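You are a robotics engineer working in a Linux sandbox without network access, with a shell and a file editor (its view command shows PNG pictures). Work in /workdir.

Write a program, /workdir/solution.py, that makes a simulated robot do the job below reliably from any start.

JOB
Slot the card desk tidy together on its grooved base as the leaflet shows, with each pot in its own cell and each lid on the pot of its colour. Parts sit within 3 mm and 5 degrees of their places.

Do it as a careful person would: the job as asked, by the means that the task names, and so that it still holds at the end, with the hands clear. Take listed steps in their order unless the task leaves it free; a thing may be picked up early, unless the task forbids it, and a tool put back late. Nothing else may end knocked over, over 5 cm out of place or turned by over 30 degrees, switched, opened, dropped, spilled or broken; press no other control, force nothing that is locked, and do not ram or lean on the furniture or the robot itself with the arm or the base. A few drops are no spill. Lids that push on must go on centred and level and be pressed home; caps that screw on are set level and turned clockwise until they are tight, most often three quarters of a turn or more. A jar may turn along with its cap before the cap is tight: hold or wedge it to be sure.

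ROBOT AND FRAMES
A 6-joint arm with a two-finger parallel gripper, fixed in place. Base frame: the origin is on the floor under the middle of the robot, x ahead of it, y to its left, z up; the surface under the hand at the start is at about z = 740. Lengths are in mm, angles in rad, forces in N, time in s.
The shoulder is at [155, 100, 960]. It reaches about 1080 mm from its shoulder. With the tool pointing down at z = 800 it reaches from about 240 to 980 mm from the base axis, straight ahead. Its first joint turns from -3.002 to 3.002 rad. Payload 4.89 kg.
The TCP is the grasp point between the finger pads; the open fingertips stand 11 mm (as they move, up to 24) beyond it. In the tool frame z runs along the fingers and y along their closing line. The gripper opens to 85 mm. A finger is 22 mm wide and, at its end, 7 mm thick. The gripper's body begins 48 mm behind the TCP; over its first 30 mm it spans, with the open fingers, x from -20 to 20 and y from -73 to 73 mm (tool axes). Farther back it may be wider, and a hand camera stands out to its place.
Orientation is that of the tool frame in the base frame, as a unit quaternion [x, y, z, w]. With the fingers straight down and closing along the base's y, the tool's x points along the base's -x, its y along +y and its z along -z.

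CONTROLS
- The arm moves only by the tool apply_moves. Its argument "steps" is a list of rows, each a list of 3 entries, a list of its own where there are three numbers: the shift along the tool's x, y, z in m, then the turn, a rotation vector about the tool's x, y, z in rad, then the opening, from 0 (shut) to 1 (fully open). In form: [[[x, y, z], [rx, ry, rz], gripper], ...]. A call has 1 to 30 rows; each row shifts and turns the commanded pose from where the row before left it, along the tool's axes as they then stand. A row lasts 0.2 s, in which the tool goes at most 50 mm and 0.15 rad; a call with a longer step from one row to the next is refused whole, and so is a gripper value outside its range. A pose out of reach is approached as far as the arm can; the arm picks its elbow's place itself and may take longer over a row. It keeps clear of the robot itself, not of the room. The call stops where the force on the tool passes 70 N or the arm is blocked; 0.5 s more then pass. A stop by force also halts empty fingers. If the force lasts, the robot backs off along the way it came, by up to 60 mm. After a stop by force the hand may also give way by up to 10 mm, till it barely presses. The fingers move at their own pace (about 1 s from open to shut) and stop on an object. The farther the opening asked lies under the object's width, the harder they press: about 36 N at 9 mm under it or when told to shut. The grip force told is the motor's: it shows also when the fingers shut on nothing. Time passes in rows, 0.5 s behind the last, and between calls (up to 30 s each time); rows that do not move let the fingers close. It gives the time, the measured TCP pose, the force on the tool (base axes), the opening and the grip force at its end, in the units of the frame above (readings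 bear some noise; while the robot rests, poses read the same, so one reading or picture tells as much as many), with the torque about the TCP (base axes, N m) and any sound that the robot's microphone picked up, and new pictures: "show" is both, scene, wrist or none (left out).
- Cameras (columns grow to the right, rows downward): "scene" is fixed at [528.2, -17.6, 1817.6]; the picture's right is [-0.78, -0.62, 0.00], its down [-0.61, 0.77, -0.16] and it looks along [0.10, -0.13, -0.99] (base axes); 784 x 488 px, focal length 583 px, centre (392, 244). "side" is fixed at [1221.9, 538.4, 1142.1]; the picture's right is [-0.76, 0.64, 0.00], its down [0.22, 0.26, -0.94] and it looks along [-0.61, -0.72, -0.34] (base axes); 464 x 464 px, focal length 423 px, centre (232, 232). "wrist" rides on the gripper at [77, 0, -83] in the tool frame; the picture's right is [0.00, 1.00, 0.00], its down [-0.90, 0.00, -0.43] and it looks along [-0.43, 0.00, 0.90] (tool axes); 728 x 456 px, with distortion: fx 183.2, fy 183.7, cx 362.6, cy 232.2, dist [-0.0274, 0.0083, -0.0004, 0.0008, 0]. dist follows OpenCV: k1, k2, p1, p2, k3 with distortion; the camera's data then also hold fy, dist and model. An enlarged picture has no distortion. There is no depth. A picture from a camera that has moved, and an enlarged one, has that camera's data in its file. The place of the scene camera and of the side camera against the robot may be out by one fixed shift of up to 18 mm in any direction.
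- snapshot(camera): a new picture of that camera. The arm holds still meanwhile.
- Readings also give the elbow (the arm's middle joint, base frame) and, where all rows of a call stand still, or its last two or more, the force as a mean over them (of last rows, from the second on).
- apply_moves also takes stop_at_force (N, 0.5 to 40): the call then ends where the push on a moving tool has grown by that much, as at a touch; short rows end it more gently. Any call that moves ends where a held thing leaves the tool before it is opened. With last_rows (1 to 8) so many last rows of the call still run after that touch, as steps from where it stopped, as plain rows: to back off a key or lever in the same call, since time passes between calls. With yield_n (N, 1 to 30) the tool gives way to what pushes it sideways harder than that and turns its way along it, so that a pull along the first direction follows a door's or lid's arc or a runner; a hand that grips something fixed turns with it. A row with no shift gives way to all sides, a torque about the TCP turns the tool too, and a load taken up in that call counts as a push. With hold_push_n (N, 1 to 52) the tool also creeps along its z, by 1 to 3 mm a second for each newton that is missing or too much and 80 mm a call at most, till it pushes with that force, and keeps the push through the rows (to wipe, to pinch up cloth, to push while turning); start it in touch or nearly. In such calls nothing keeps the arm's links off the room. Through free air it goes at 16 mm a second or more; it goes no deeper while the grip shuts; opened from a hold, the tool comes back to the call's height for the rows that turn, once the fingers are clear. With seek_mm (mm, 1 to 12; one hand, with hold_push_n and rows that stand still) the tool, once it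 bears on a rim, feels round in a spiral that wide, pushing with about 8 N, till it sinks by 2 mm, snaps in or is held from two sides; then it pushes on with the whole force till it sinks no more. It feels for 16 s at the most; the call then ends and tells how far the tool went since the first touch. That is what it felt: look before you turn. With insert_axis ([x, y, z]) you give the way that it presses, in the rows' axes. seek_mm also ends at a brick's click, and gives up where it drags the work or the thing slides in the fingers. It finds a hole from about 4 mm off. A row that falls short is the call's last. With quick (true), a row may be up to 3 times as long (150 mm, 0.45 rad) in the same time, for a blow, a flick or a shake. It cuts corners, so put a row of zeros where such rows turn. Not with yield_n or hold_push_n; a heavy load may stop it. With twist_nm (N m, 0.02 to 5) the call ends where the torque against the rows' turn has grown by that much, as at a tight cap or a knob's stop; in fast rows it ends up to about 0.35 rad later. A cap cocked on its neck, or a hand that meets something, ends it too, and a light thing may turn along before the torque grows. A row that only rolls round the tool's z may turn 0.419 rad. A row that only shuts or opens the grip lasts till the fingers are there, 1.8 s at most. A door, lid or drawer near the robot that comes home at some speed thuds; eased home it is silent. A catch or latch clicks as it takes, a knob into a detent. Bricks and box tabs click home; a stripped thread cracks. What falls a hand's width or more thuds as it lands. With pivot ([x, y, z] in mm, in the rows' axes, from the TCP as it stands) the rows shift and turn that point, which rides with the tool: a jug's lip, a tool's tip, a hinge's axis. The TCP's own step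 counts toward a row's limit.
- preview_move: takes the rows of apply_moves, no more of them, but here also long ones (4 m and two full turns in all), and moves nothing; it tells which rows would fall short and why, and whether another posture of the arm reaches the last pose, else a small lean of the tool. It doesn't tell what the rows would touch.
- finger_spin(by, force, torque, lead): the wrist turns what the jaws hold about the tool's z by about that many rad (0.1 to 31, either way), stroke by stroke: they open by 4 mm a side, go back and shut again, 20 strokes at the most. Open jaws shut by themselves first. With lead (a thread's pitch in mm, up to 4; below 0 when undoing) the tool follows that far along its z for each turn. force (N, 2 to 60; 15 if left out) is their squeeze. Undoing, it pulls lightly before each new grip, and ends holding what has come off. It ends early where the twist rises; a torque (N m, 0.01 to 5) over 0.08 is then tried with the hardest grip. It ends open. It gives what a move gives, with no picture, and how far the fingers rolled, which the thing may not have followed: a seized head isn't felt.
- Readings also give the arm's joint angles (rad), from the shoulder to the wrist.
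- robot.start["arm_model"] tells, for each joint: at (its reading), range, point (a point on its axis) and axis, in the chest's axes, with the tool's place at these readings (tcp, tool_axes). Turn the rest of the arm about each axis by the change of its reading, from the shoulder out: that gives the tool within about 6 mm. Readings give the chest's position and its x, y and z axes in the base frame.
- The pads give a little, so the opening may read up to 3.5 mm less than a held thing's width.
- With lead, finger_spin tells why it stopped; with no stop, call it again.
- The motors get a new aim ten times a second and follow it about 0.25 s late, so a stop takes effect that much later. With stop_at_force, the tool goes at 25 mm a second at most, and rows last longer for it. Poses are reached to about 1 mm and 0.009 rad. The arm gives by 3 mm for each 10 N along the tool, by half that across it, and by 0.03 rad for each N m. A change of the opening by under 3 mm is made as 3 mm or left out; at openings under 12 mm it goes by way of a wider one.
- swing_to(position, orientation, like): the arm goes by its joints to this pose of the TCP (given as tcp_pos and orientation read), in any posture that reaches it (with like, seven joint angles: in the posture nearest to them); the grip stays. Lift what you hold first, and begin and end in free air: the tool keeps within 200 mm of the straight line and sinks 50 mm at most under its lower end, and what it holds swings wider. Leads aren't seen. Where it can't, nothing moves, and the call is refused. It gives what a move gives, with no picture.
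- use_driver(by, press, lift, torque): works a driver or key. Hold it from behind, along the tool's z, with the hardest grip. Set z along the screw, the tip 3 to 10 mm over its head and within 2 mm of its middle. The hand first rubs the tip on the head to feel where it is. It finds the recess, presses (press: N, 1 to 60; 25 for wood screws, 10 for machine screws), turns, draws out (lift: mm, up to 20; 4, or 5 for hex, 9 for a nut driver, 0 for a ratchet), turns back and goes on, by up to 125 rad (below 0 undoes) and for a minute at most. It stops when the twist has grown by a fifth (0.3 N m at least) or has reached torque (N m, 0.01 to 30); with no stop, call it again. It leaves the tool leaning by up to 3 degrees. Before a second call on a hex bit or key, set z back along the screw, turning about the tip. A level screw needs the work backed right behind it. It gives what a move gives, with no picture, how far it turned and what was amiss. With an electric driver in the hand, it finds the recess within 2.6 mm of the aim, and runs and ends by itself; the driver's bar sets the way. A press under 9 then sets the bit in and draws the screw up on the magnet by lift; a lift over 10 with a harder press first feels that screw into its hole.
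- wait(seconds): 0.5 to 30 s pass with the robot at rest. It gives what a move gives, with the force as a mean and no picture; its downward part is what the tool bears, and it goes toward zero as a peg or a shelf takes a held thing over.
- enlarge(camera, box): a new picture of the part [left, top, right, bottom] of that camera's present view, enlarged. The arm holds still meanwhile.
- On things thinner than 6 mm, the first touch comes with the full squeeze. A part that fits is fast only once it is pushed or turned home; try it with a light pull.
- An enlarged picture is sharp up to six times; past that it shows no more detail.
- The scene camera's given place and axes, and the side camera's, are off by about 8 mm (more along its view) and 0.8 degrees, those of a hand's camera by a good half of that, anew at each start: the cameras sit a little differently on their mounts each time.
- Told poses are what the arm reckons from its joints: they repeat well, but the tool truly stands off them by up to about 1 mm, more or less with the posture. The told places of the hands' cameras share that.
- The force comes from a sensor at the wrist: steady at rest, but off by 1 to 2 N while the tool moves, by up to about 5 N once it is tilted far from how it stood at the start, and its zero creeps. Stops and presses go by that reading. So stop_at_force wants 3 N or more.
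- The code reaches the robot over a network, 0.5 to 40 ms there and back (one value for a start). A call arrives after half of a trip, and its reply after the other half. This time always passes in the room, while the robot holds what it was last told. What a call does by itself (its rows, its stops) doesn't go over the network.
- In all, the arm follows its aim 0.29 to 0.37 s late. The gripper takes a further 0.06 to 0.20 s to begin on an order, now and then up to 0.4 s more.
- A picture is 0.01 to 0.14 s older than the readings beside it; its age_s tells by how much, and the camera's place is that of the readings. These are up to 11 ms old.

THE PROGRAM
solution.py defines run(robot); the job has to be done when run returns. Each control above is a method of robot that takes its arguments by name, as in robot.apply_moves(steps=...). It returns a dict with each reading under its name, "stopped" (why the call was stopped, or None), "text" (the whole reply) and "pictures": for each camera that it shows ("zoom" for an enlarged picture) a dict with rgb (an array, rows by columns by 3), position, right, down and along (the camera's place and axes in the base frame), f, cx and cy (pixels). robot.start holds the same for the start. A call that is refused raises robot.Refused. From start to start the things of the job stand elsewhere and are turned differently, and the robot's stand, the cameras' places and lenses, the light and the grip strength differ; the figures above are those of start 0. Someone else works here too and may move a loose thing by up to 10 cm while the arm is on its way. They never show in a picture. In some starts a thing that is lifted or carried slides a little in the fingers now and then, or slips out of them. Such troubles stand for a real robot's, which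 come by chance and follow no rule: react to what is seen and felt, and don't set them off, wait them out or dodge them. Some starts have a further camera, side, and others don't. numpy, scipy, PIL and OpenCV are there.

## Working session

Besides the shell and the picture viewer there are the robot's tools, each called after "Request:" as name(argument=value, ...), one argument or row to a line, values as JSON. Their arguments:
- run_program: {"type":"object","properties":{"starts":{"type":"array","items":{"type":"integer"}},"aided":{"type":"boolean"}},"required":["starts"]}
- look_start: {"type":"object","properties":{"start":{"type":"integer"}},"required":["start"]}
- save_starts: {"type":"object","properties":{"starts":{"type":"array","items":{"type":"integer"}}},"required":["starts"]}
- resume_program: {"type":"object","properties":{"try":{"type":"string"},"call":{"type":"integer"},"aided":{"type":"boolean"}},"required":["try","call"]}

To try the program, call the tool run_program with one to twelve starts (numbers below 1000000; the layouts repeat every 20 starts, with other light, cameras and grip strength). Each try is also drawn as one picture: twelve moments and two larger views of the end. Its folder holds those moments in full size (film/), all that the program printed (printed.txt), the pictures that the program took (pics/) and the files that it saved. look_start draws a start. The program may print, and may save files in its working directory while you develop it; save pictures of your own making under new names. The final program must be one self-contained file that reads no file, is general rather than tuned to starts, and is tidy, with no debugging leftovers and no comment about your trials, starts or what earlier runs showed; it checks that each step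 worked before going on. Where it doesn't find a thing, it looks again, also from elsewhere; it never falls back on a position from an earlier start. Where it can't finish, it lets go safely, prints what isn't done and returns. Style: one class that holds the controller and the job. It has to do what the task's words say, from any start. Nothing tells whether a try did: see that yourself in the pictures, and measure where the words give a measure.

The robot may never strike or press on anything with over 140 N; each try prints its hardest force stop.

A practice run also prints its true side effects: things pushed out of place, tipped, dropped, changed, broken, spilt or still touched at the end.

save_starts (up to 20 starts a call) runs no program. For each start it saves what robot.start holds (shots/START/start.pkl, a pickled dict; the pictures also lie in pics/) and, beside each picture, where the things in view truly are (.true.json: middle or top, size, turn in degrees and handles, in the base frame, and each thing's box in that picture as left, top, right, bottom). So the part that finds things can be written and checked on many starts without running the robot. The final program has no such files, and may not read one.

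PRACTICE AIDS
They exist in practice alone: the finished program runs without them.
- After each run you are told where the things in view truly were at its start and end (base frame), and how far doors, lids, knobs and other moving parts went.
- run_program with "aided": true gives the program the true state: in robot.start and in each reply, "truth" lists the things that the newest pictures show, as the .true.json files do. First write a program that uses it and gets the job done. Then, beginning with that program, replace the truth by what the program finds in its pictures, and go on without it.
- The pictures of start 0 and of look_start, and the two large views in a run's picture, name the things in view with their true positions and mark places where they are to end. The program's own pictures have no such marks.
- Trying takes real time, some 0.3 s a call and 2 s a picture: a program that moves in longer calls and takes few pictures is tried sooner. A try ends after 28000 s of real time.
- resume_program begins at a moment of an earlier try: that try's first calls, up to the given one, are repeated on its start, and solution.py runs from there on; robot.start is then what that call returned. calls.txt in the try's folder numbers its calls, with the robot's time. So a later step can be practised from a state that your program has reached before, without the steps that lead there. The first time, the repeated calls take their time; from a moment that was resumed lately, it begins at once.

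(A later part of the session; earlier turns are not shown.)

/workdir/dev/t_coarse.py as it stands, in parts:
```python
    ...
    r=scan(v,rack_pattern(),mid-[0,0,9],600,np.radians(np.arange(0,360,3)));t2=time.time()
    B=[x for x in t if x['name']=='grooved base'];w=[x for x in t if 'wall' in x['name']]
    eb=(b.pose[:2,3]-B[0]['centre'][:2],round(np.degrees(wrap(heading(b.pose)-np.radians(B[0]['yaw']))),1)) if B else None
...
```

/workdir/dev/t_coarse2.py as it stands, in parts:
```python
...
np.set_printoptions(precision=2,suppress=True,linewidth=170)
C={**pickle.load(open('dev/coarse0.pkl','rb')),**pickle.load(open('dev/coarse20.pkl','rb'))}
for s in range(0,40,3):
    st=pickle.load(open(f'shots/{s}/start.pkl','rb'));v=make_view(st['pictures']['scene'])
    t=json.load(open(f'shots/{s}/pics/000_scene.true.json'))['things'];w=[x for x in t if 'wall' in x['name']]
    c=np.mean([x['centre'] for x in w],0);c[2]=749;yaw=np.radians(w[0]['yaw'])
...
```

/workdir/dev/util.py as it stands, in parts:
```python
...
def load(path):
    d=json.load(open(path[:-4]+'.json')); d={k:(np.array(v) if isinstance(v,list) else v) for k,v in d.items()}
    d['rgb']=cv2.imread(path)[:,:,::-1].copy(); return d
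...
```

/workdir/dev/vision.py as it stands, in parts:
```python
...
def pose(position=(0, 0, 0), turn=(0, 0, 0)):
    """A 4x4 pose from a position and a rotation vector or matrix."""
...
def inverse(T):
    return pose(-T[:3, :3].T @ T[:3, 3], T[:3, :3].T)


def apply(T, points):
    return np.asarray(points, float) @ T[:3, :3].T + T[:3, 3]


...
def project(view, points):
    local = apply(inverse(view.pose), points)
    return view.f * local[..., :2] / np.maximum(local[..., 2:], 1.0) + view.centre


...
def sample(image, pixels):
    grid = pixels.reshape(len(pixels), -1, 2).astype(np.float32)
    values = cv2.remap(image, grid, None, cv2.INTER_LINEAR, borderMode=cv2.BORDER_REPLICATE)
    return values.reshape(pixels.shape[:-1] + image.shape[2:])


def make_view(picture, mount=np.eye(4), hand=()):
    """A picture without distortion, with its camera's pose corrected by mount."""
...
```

View /workdir/pics/a.png

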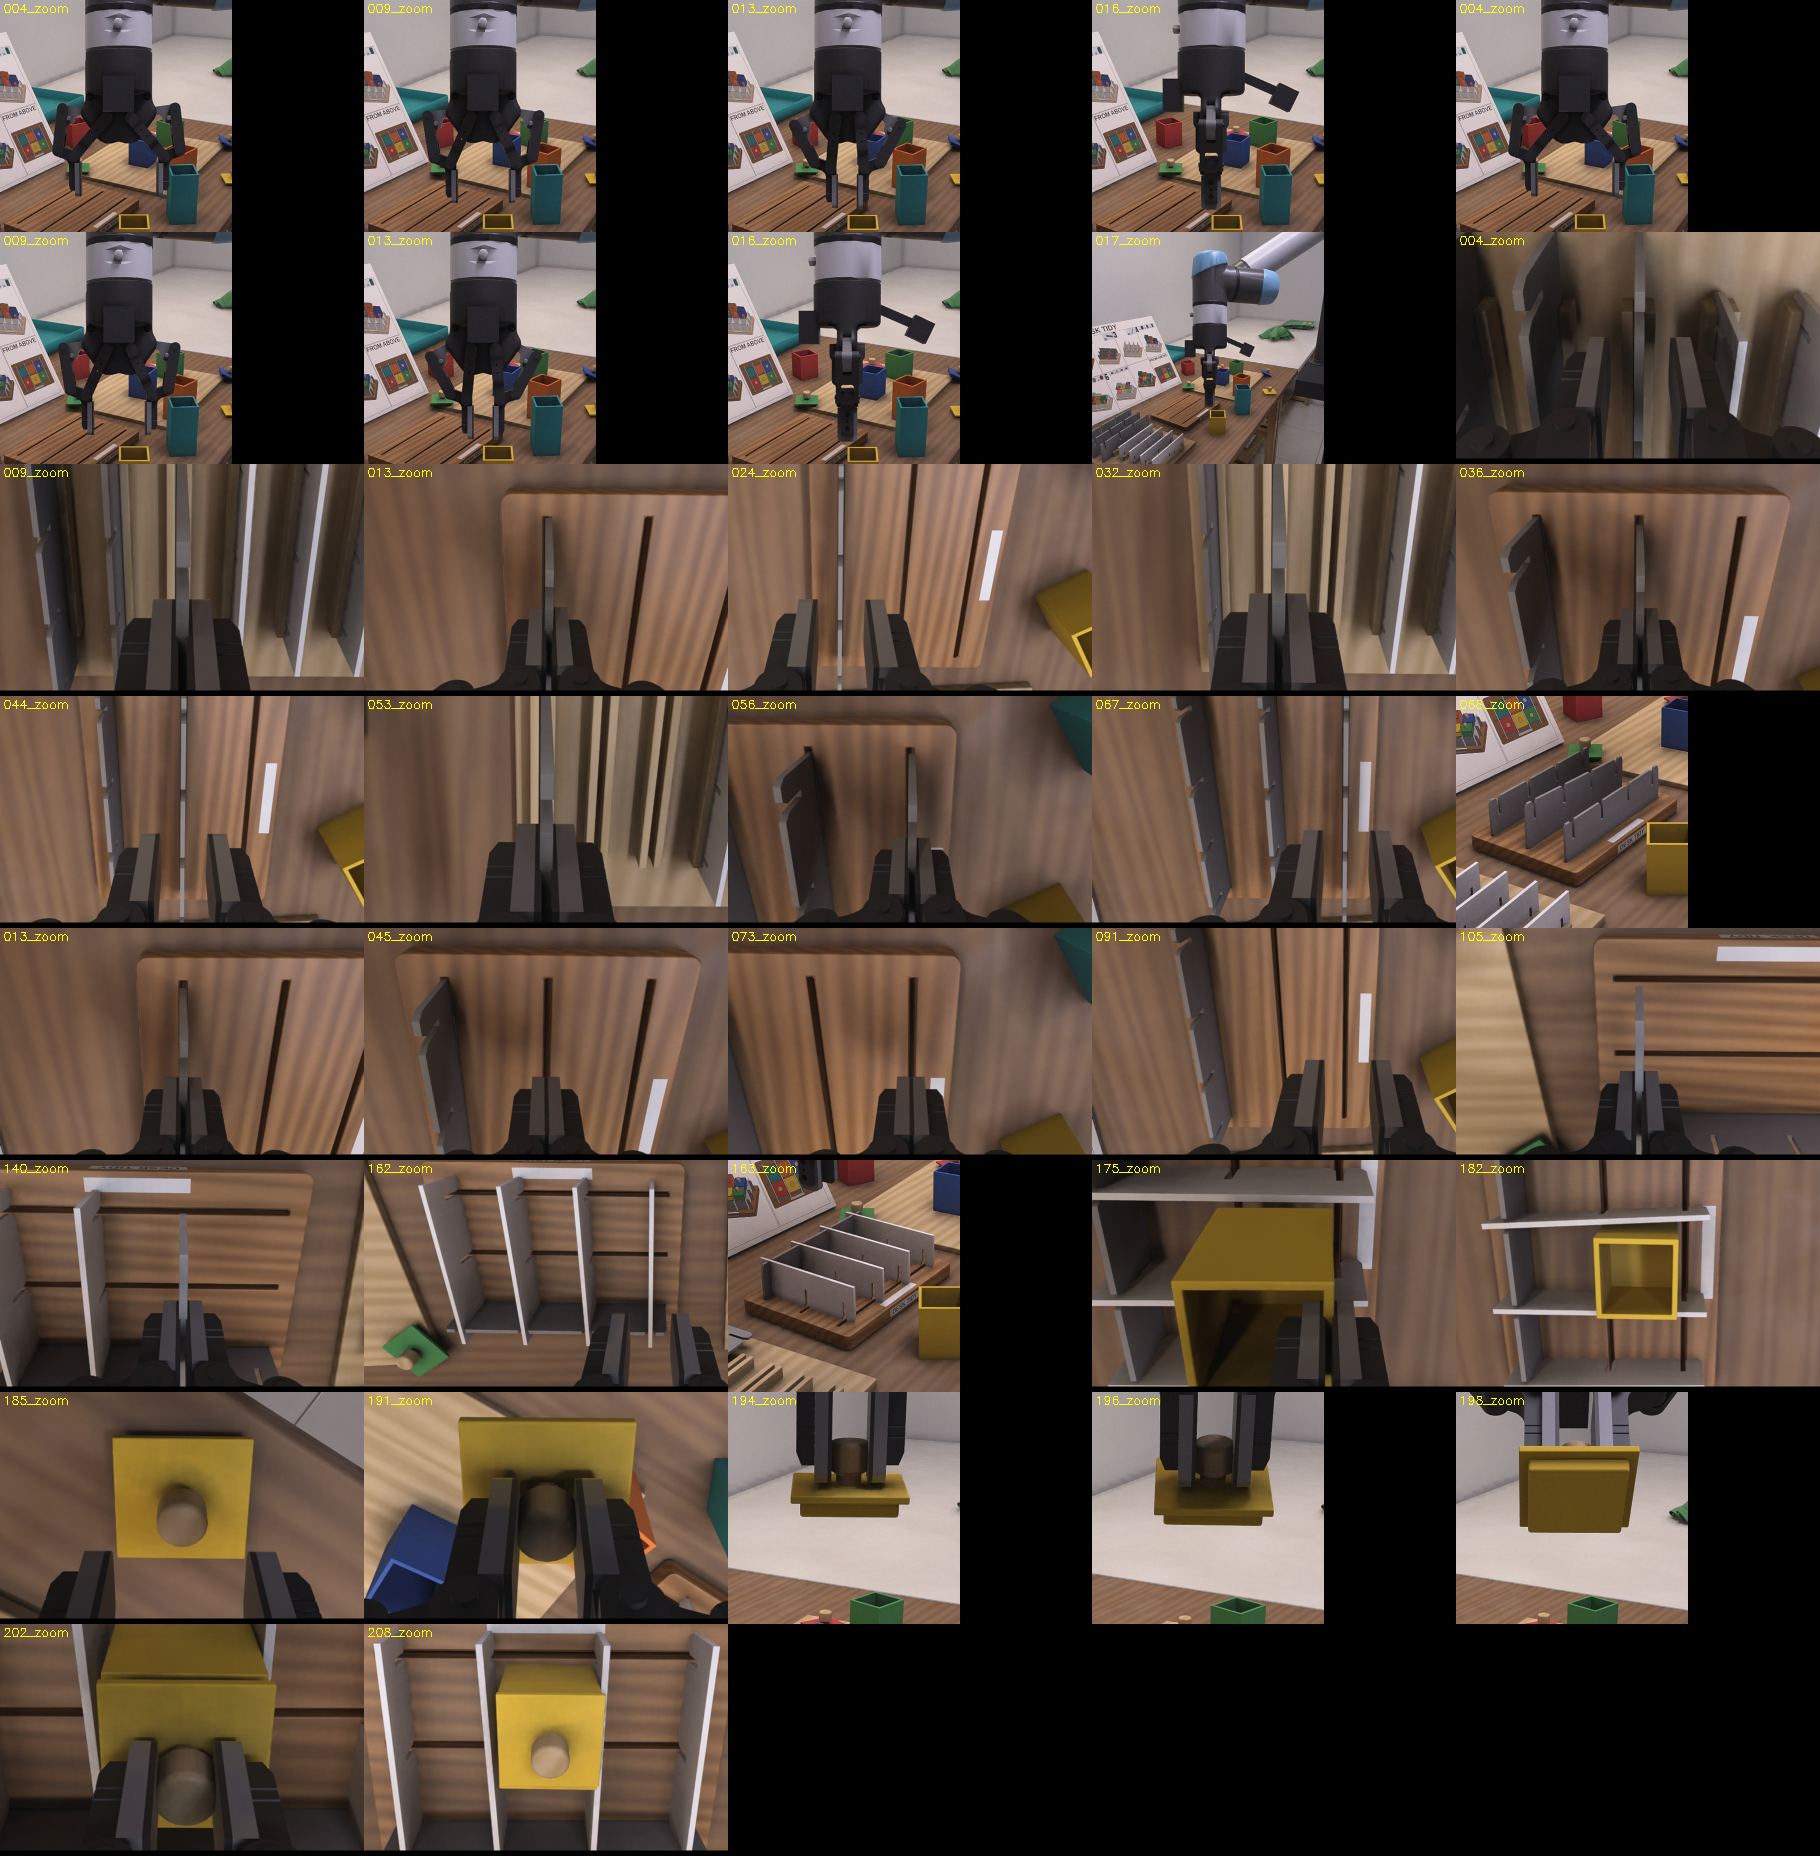

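```bash
cd /workdir; cat > dev/t_col.py <<'E'
import sys,time,pickle,json;sys.path.insert(0,'dev')
from coarse import *
import matplotlib
np.set_printoptions(precision=2,suppress=True,linewidth=170)
E
python3 -c "import matplotlib" ; cat > dev/t_col.py <<'E'
import sys,time,pickle,json;sys.path.insert(0,'dev')
from coarse import *
np.set_printoptions(precision=2,suppress=True,linewidth=170)
C={**pickle.load(open('dev/coarse0.pkl','rb')),**pickle.load(open('dev/coarse20.pkl','rb'))}
plot=np.full((2,800,900,3),255,'u1')
col=dict(red=(255,0,0),orange=(255,128,0),yellow=(200,200,0),teal=(0,190,190),blue=(0,0,255),wood=(90,50,20),board=(200,160,160),base=(255,0,255))
rng=np.random.default_rng(0)
for s in range(40):
    if s in (29,): continue
    st=pickle.load(open(f'shots/{s}/start.pkl','rb'));v=make_view(st['pictures']['scene'])
    t=json.load(open(f'shots/{s}/pics/000_scene.true.json'))['things']
    B=C[s][0].pose;b=[x for x in t if x['name']=='grooved base'][0];off=B[:3,3]-b['centre'];off[2]=0
    def at(P): return sample(v.image,project(v,np.array(P,float)))
    g=rng.uniform(-1,1,(400,3))
    leaf=at(apply(B,g*[150,30,0]+[0,270,60]));leaf=leaf[leaf.min(1)>np.percentile(leaf.min(1),70)];white=np.median(leaf,0)
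    lab=at(apply(B,g*[20,1,0]+[0,-65,0]));lab=np.median(lab[lab.min(1)>np.percentile(lab.min(1),70)],0)
    if s<12: print(s,white,lab,white/white[1],lab/lab[1])
    def put(px,c):
        for k,w in enumerate((np.ones(3),white/white.mean())):
            q=px/w;hsv=cv2.cvtColor((q/255).astype('f4')[None],cv2.COLOR_RGB2HSV)[0]
            for h,sa,va in hsv: cv2.circle(plot[k],(int(((h+40)%360)*3),int(800-sa*790)),1,c,-1)
    put(at(apply(B,g[:40]*[80,15,0]+[0,25,0])),col['base']);put(at(apply(B,g[:40]*[10,100,0]+[-380,0,-18])),col['wood'])
    for x in t:
        n=x['name'].split()
        if n[0] in col:
            c=np.array(x['centre'])+off
            if n[2]=='pot': put(at(c+g[:30]*[13,13,20]),col[n[0]])
            else: a=g[:20,0]*3.14;put(at(c+np.c_[17*np.cos(a),17*np.sin(a),0*a-5]),tuple(int(i*.6) for i in col[n[0]]))
            if x['name']=='blue card pot': put(at(c+g[:40]*[10,10,0]+B[:3,0]*50-[0,0,29]),col['board'])
for p in plot:
    for h in range(-40,260,20): cv2.line(p,((h+40)*3,0),((h+40)*3,800),(200,200,200));cv2.putText(p,str(h),((h+40)*3,12),0,.4,(0,0,0))
    for k in range(10): cv2.line(p,(0,800-k*79),(900,800-k*79),(200,200,200));cv2.putText(p,str(k/10),(0,800-k*79),0,.4,(0,0,0))
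cv2.imwrite('pics/a.png',np.hstack(plot)[:,:,::-1])
E
python3 dev/t_col.py
```

```text
0 [234.37 207.37 204.33] [243.12 219.46 216.85] [1.13 1.   0.99] [1.11 1.   0.99]
1 [227.63 225.43 235.  ] [240.83 235.47 240.83] [1.01 1.   1.04] [1.02 1.   1.02]
2 [234.7  225.63 230.69] [248.97 239.78 237.61] [1.04 1.   1.02] [1.04 1.   0.99]
3 [210.35 198.12 211.4 ] [241.87 231.77 241.95] [1.06 1.   1.07] [1.04 1.   1.04]
4 [215.11 213.74 230.21] [233.09 229.9  240.46] [1.01 1.   1.08] [1.01 1.   1.05]
5 [216.49 205.57 203.76] [241.35 229.69 227.3 ] [1.05 1.   0.99] [1.05 1.   0.99]
6 [210.43 197.43 198.12] [240.   228.4  227.67] [1.07 1.   1.  ] [1.05 1.   1.  ]
7 [243.64 230.6  228.75] [253.81 253.   250.95] [1.06 1.   0.99] [1.   1.   0.99]
8 [218.53 201.29 203.16] [228.35 214.69 217.98] [1.09 1.   1.01] [1.06 1.   1.02]
9 [197.28 184.41 188.98] [215.02 203.41 206.66] [1.07 1.   1.02] [1.06 1.   1.02]
10 [242.64 225.26 227.02] [253.9  251.98 251.65] [1.08 1.   1.01] [1.01 1.   1.  ]
11 [211.09 198.37 195.29] [235.93 223.16 220.85] [1.06 1.   0.98] [1.06 1.   0.99]Traceback (most recent call last):
  File "<string>", line 1, in <module>
    import matplotlib
ModuleNotFoundError: No module named 'matplotlib'
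```

View /workdir/pics/a.png

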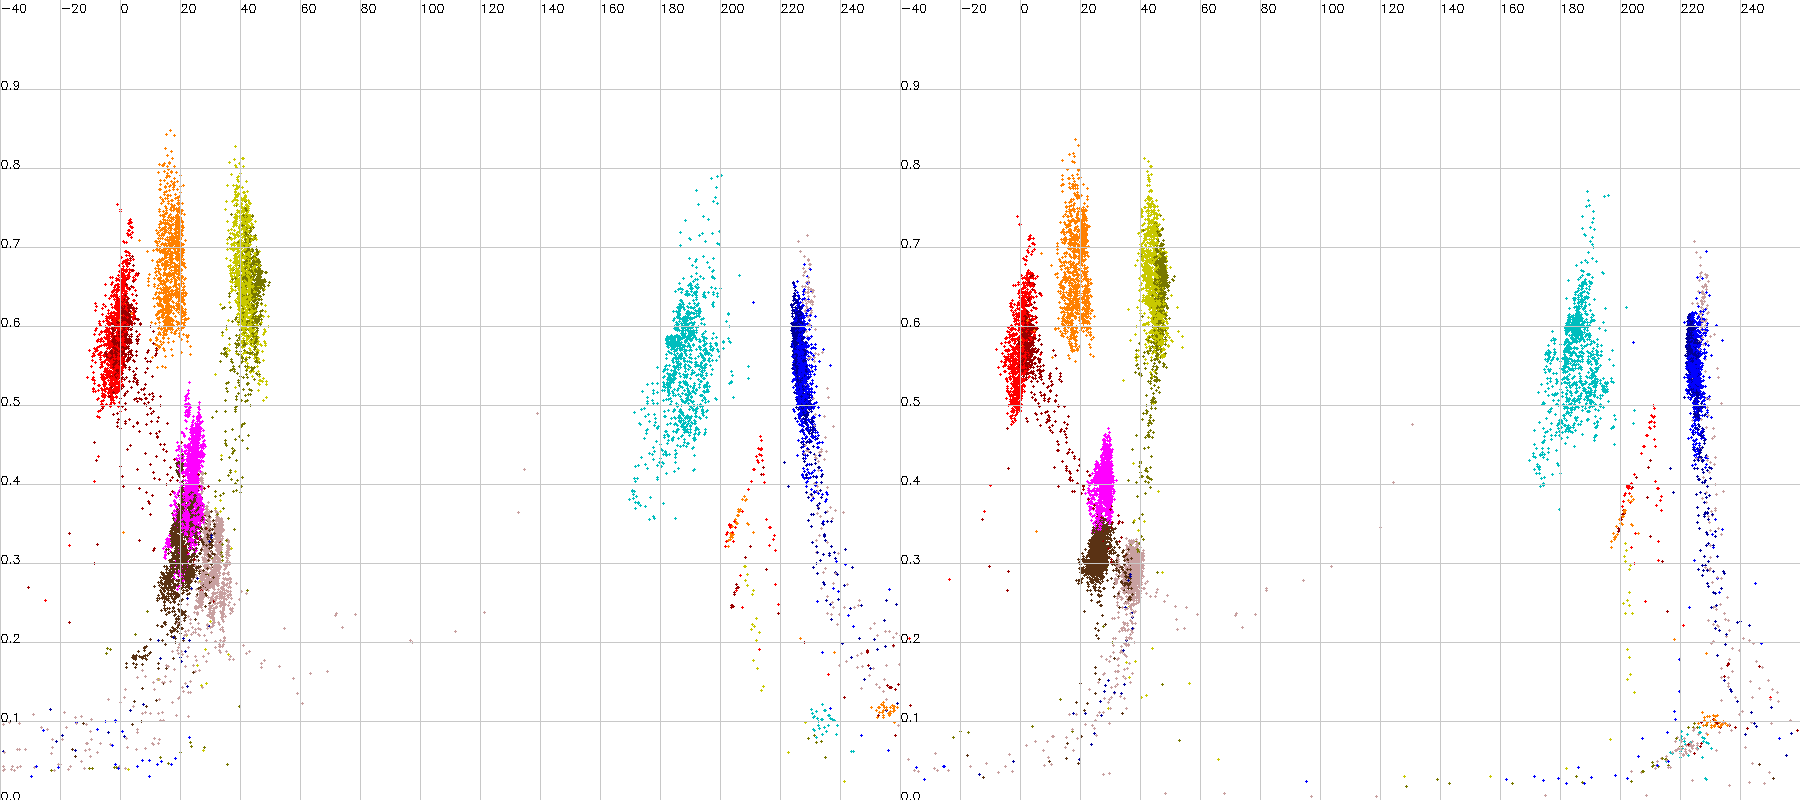

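```bash
cd /workdir
cat > /tmp/t.py <<'E'
import sys,pickle,json;sys.path.insert(0,'dev')
from vision import *
np.set_printoptions(precision=2,suppress=True,linewidth=190)
for s in range(0,40,2):
    st=pickle.load(open(f'shots/{s}/start.pkl','rb'));p=st['pictures']['wrist'];v=make_view(p)
    T=pose(st['tcp_pos'],Rotation.from_quat(st['orientation']).as_matrix());C=inverse(T)@v.told;m=st['arm_model'];P=np.array(m['point'])
    print(s,C[:3,3],C[:3,2],p['f'],p['cx'],p['cy'],p['rgb'].shape,st['pictures']['scene']['rgb'].shape,st['pictures']['scene']['f'],list(st['pictures']),st['chest position'],P[0],np.linalg.norm(np.diff(P,axis=0),axis=1).round(),st['tcp_pos'],np.array(m['at']))
E
python3 /tmp/t.py | sed 's/  */ /g'; cat runs/008_start1/pics/175_zoom.json; grep -n "preview" runs/00*/calls.txt | head -3; grep -n -i "short" runs/00[3-6]*/printed.txt | head -5 | cut -c1-600
```

```text
0 [ 77.3 0.03 -82.8 ] [-0.43 0. 0.9 ] 183.2 362.6 232.2 (456, 728, 3) (488, 784, 3) 583.3 ['scene', 'wrist', 'side'] [-0.1, -0.1, 960.0] [60. 0. 0.] [138. 0. 445. 392. 127. 141.] [464.1, -198.0, 987.5] [-0.76 -0.07 0. 2.05 1.98 1.57 -0.76]
2 [ 76.63 0.2 -82.75] [-0.43 0. 0.9 ] 183.2 362.6 232.2 (456, 728, 3) (488, 784, 3) 422.6 ['scene', 'wrist', 'side'] [-0.1, 0.0, 959.8] [60. 0. 0.] [138. 0. 445. 392. 127. 141.] [524.8, 197.2, 1020.6] [0.13 0.03 0. 1.86 1.89 1.57 0.13]
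4 [ 76.5 -0.15 -82.1 ] [-0.43 0. 0.9 ] 183.2 362.6 232.2 (456, 728, 3) (488, 784, 3) 485.1 ['scene', 'wrist', 'side'] [0.2, 0.0, 960.1] [60. 0. 0.] [138. 0. 445. 392. 127. 141.] [363.7, 433.4, 1035.3] [0.7 0.08 0. 1.76 1.85 1.57 0.7 ]
6 [ 76.5 -0.4 -82.7] [-0.43 -0. 0.9 ] 183.2 362.6 232.2 (456, 728, 3) (488, 784, 3) 479.1 ['scene', 'wrist', 'side'] [0.1, -0.1, 960.0] [60. 0. 0.] [138. 0. 445. 392. 127. 141.] [519.6, 209.6, 1023.5] [0.16 0.03 0. 1.85 1.88 1.57 0.16]
8 [ 76.8 -0.3 -82.7] [-0.43 0. 0.9 ] 183.2 362.6 232.2 (456, 728, 3) (488, 784, 3) 635.8 ['scene', 'wrist', 'side'] [0.1, 0.1, 960.1] [60. 0. 0.] [138. 0. 445. 392. 127. 141.] [629.3, -43.2, 1044.8] [-0.31 0.17 0. 1.63 1.81 1.57 -0.31]
10 [ 76.7 0.1 -83.1] [-0.43 -0. 0.9 ] 183.2 362.6 232.2 (456, 728, 3) (488, 784, 3) 563.8 ['scene', 'wrist', 'side'] [0.2, -0.2, 960.1] [60. 0. 0.] [138. 0. 445. 392. 127. 141.] [413.5, -475.4, 1085.5] [-1.16 0.21 0. 1.49 1.69 1.57 -1.16]
12 [ 77.23 0.17 -82.85] [-0.43 -0. 0.9 ] 183.2 362.6 232.2 (456, 728, 3) (488, 784, 3) 449.0 ['scene', 'wrist', 'side'] [0.1, -0.0, 959.9] [60. 0. 0.] [138. 0. 445. 392. 127. 141.] [426.8, -226.3, 1067.7] [-0.87 -0.18 0. 1.93 1.75 1.57 -0.87]
14 [ 76.8 -0.2 -82.7] [-0.43 -0. 0.9 ] 183.2 362.6 232.2 (456, 728, 3) (488, 784, 3) 670.4 ['scene', 'wrist', 'side'] [-0.1, -0.1, 960.1] [60. 0. 0.] [138. 0. 445. 392. 127. 141.] [514.4, -144.9, 1011.2] [-0.59 -0.03 0. 1.94 1.91 1.57 -0.59]
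16 [ 77.2 0.3 -82.4] [-0.43 -0. 0.9 ] 183.2 362.6 232.2 (456, 728, 3) (488, 784, 3) 584.5 ['scene', 'wrist', 'side'] [-0.1, 0.0, 960.0] [60. 0. 0.] [138. 0. 445. 392. 127. 141.] [526.7, 191.6, 1083.1] [ 0.12 -0. 0. 1.73 1.72 1.57 0.12]
18 [ 76.5 -0.3 -83. ] [-0.43 0. 0.9 ] 183.2 362.6 232.2 (456, 728, 3) (488, 784, 3) 402.7 ['scene', 'wrist', 'side'] [-0.0, 0.0, 960.0] [60. 0. 0.] [138. 0. 445. 392. 127. 141.] [388.3, -309.8, 998.7] [-1.06 -0.08 0. 2.02 1.94 1.57 -1.06]
20 [ 76.6 -0.05 -82.9 ] [-0.43 -0. 0.9 ] 183.2 362.6 232.2 (456, 728, 3) (488, 784, 3) 459.3 ['scene', 'wrist', 'side'] [0.2, 0.1, 960.0] [60. 0. 0.] [138. 0. 445. 392. 127. 141.] [365.7, -391.0, 1007.4] [-1.18 0.02 0. 1.9 1.92 1.57 -1.18]
22 [ 76.9 0.2 -82.9] [-0.43 -0. 0.9 ] 183.2 362.6 232.2 (456, 728, 3) (488, 784, 3) 486.9 ['scene', 'wrist', 'side'] [-0.0, 0.0, 960.0] [60. 0. 0.] [138. 0. 445. 392. 127. 141.] [503.6, 246.7, 993.1] [0.24 0.06 0. 1.9 1.96 1.57 0.24]
24 [ 76.6 0.1 -83.3] [-0.43 0. 0.9 ] 183.2 362.6 232.2 (456, 728, 3) (488, 784, 3) 600.2 ['scene', 'wrist', 'side'] [0.1, -0.1, 959.9] [60. 0. 0.] [138. 0. 445. 392. 127. 141.] [526.7, -102.5, 1002.0] [-0.5 -0.02 0. 1.95 1.94 1.57 -0.5 ]
26 [ 76.83 -0.22 -82.75] [-0.43 0. 0.9 ] 183.2 362.6 232.2 (456, 728, 3) (488, 784, 3) 670.4 ['scene', 'wrist', 'side'] [-0.1, -0.2, 959.9] [60. 0. 0.] [138. 0. 445. 392. 127. 141.] [560.3, -23.4, 1061.4] [-0.32 -0. 0. 1.78 1.78 1.57 -0.31]
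28 [ 77.2 -0.48 -82.6 ] [-0.43 0. 0.9 ] 183.2 362.6 232.2 (456, 728, 3) (488, 784, 3) 503.7 ['scene', 'wrist', 'side'] [0.0, 0.0, 960.2] [60. 0. 0.] [138. 0. 445. 392. 127. 141.] [541.6, 144.1, 1068.1] [ 0.02 -0. 0. 1.76 1.76 1.57 0.02]
30 [ 77.1 0.65 -82.8 ] [-0.43 -0. 0.9 ] 183.2 362.6 232.2 (456, 728, 3) (488, 784, 3) 376.5 ['scene', 'wrist', 'side'] [-0.1, 0.1, 959.9] [60. 0. 0.] [138. 0. 445. 392. 127. 141.] [550.1, 104.7, 1039.3] [-0.06 0.01 0. 1.83 1.84 1.57 -0.06]
32 [ 76.8 0.5 -82.6] [-0.43 -0. 0.9 ] 183.2 362.6 232.2 (456, 728, 3) (488, 784, 3) 389.6 ['scene', 'wrist', 'side'] [0.0, 0.1, 960.1] [60. 0. 0.] [138. 0. 445. 392. 127. 141.] [602.5, 55.9, 993.3] [-0.15 0.15 0. 1.8 1.95 1.57 -0.14]
34 [ 77.2 0. -82.5] [-0.43 -0. 0.9 ] 183.2 362.6 232.2 (456, 728, 3) (488, 784, 3) 507.6 ['scene', 'wrist', 'side'] [0.0, 0.1, 960.0] [60. 0. 0.] [138. 0. 445. 392. 127. 141.] [606.3, 30.4, 1002.8] [-0.19 0.15 0. 1.78 1.92 1.57 -0.19]
36 [ 77.4 0.3 -82.5] [-0.43 0. 0.9 ] 183.2 362.6 232.2 (456, 728, 3) (488, 784, 3) 409.7 ['scene', 'wrist', 'side'] [-0.0, 0.0, 959.7] [60. 0. 0.] [138. 0. 445. 392. 127. 142.] [419.1, -318.1, 999.8] [-1.01 -0.01 0. 1.95 1.94 1.57 -1.01]
38 [ 77.2 -0.3 -82.6] [-0.43 -0. 0.9 ] 183.2 362.6 232.2 (456, 728, 3) (488, 784, 3) 428.1 ['scene', 'wrist', 'side'] [0.1, 0.1, 960.1] [60. 0. 0.] [138. 0. 445. 392. 127. 141.] [599.3, 4.2, 1080.1] [-0.24 0.08 0. 1.65 1.73 1.57 -0.24]
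{"position": [409.6, -444.6, 956.9], "right": [0.0751, 0.9972, -0.0011], "down": [0.901, -0.0674, 0.4286], "along": [0.4274, -0.0332, -0.9035], "f": 877.2, "cx": 464.5, "cy": 169.2, "age_s": 0.055}runs/004_start1/calls.txt:186:186 155.1 s preview_move
runs/004_start1/calls.txt:187:187 155.1 s preview_move
runs/004_start1/printed.txt:2:{'stopped': None, 'text': 'would fall short: row 2, 3 (row 2: joint 6 at its end (1 is at the shoulder); short by 1.0 mm and 0.262 rad; no clear posture reaches the last pose from here)', 'would fall short': 'row 2, 3 (row 2: joint 6 at its end (1 is at the shoulder); short by 1.0 mm and 0.262 rad; no clear posture reaches the last pose from here)', 'pictures': {}}
```

```bash
cd /workdir; python3 - <<'E'
import cv2,numpy as np
a=cv2.imread('runs/008_start1/pics/194_zoom.png')[60:280,90:400];b=cv2.imread('runs/008_start1/pics/198_zoom.png')[70:290,90:400]
im=np.hstack([a,b]);im=(255*(im/255.)**.6).astype('u1');im=cv2.resize(im,None,fx=3,fy=3,interpolation=cv2.INTER_CUBIC)
cv2.imwrite('pics/a.png',im)
E
cat runs/008_start1/pics/194_zoom.json; echo; tail -32 runs/008_start1/printed.txt | cut -c1-200; ls runs/008_start1
```

```text
{"position": [1164.0, -37.3, 1199.0], "right": [-0.4849, 0.8746, 0.0], "down": [0.34, 0.1885, -0.9213], "along": [-0.8058, -0.4467, -0.3888], "f": 2055.5, "cx": 73.3, "cy": 593.4, "age_s": 0.035}
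 at [ 485.8 -450.2  874.3] err [-0.02  0.39  0.1 ] [0.03 0.19 0.01]  F [0.0, 0.1, -0.7] [-0.01, 0.0, 0.01] gap 2.8 27.9 t 197.5
inhand 0.6510067114093959 97 [ 0.7   0.76  3.09  0.66  1.03 -0.38]
 at [ 487.4 -451.2  870.9] err [-0.19 -0.47 -0.43] [ 0.13 -0.01 -0.38]  F [-0.3, 0.3, 0.2] [-0.04, -0.03, 0.02] gap 2.8 28.0 t 198.6
   in goal [ 0.29  0.32 45.53 -0.13 -0.   -0.38]
down at [ 487.8 -451.3  866.8] err [ 0.4 -0.1 45.9] [-0.23  0.01  0.  ] stopped in row 4: the force on F [-0.5, -0.1, 1.0] [-0.05, -0.08, 0.0] gap 2.8 28.1 t 199.8
   in goal [-0.13  0.66 41.51  0.1   0.01 -0.38]
grip at [ 487.8 -451.3  866.7] err [ 0.   0.  -0.1] [ 0.11 -0.   -0.  ]  F [0.1, -0.1, 0.3] [0.01, 0.02, 0.0] gap 12.7 0.1 t 200.9
 at [ 487.  -450.8  906.7] err [-0.8  0.5  0. ] [-0.11  0.    0.  ]  F [-0.1, -0.3, 0.1] [0.03, 0.01, -0.01] gap 12.7 0.1 t 202.3
 at [ 486.9 -451.4 1007.2] err [-0.1 -0.6  0.5] [-0.   -0.11 -0.  ]  F [0.2, -0.1, -0.3] [0.0, 0.05, -0.01] gap 12.7 0.1 t 203.5
 at [ 201.5 -300.7  945. ] err [-0.5 -0.7 -1. ] [ 0.35 -0.32  0.  ]  F [-0.3, 0.0, -0.1] [0.03, -0.03, 0.01] gap 34.1 0.1 t 205.8
 at [ 201.1 -300.2  817.1] err [-0.9 -0.2  1.1] [-0.03  0.41  0.1 ]  F [-0.2, 0.1, 0.0] [-0.01, -0.01, 0.01] gap 34.1 0.1 t 207.0
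 at [ 202.2 -300.5  775.9] err [ 0.2 -0.5 -0.1] [-0.21 -0.14  0.1 ]  F [0.2, -0.1, 0.2] [0.01, 0.02, 0.01] gap 34.1 0.1 t 208.7
 at [ 202.2 -300.4  775.9] err [ 0.2 -0.4 -0.1] [-0.21 -0.14  0.1 ]  F [0.1, 0.2, 0.4] [-0.03, 0.01, 0.01] gap 34.1 0.0 t 209.5
grip at [ 202.2 -300.6  776. ] err [ 0.  -0.2  0.1] [ 0.4  -0.22  0.  ]  F [0.1, 0.1, -0.3] [-0.02, 0.02, 0.0] gap 15.5 32.5 t 211.0
lift at [ 203.  -299.5  795.4] err [ 0.8  1.1 -0.6] [0.02 0.51 0.  ]  F [0.2, 0.1, -0.4] [-0.01, 0.04, -0.02] gap 15.5 32.9 t 212.0
 at [ 201.2 -299.5  976. ] err [-0.8  0.5  0. ] [-0.2   0.11  0.1 ]  F [-0.1, 0.2, -0.9] [-0.04, 0.01, -0.01] gap 15.5 32.9 t 213.6
 at [ 800.5 -202.7 1132.3] err [ 0.5 -2.7  2.3] [ 0.14 -0.08 -0.18]  F [-0.2, -0.3, -0.7] [0.05, -0.03, -0.01] gap 15.5 33.0 t 217.2
 at [ 798.4 -201.8 1131.1] err [-1.6 -1.8  1.1] [ 16.86 -33.72  -0.1 ]  F [0.6, 0.4, 0.1] [-0.04, 0.09, 0.01] gap 15.5 32.4 t 218.4
 at [ 799.6 -199.9 1130.6] err [-0.4  0.1  0.6] [ 0.09 -0.12  0.  ]  F [-2.3, -0.2, -1.4] [0.1, -0.3, -0.09] gap 15.5 33.4 t 220.9
 at [ 483.8 -471.3  955.4] err [-0.25 -0.18  0.7 ] [-0.02  0.33 -0.16]  F [0.6, 0.4, -0.4] [-0.05, 0.11, 0.0] gap 15.5 33.2 t 224.8
 at [ 484.3 -471.7  855. ] err [ 0.25 -0.58  0.3 ] [-0.12 -0.07  0.  ]  F [-0.4, 0.4, 0.0] [-0.05, -0.03, 0.02] gap 15.5 32.6 t 226.8
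 at [ 484.9 -470.7  855. ] err [0.85 0.42 0.3 ] [-0.12 -0.07  0.  ]  F [-0.2, 0.2, -0.1] [-0.03, -0.02, 0.01] gap 15.5 33.2 t 227.9
down at [ 484.9 -470.7  851.1] err [ 0.   0.  10.1] [0. 0. 0.] stopped in row 5: the force on F [0.0, 0.0, 0.2] [0.0, 0.02, 0.01] gap 15.5 32.6 t 229.4
   in goal [ 0.41 -0.86 -0.6  -0.08  0.11  0.  ]
grip at [ 484.9 -470.7  851.1] err [0. 0. 0.] [0. 0. 0.]  F [-0.3, -0.1, 0.3] [0.01, -0.02, 0.01] gap 26.0 0.1 t 230.4
 at [ 484.6 -470.6  892.1] err [-0.3  0.1  1. ] [0. 0. 0.]  F [0.1, 0.3, -0.5] [-0.04, 0.02, -0.01] gap 26.0 0.1 t 231.8
 at [ 484.1 -471.3  951.7] err [-0.5 -0.7 -0.4] [-0.08 -0.08 -0.  ]  F [-0.2, 0.2, -0.7] [-0.02, -0.01, -0.01] gap 26.0 0.1 t 232.9
 at [ 602.2 -503.3  928.4] err [ 0.13  1.02 -1.3 ] [0.58 0.22 0.27]  F [-0.2, 0.0, 0.1] [-0.01, -0.01, 0.0] gap 8.1 0.2 t 238.1
 at [ 602.6 -505.1  770.3] err [ 0.53 -0.78  0.6 ] [0.   0.   0.11]  F [-0.1, 0.0, 0.0] [-0.01, 0.0, 0.0] gap 8.1 0.0 t 240.2
push at [ 584.  -503.5  770.7] err [1.35 0.12 0.4 ] [-0.08 -0.08 -0.08]  F [3.5, 0.5, 1.2] [-0.03, 0.01, -0.03] gap 8.1 0.1 t 242.8
 at [ 588.2 -503.9  769.5] err [-1.78  0.04 -1.2 ] [0.08 0.08 0.  ]  F [-0.4, 0.1, -0.1] [-0.02, -0.05, 0.0] gap 8.1 0.1 t 243.6
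 at [ 588.4 -503.1  920.6] err [0.2 0.8 1.1] [-0.16  0.01  0.08]  F [-0.2, -0.1, -0.4] [0.04, -0.01, 0.0] gap 8.1 0.1 t 245.1
calls.txt
film
film.png
pics
printed.txt
solution.py
```

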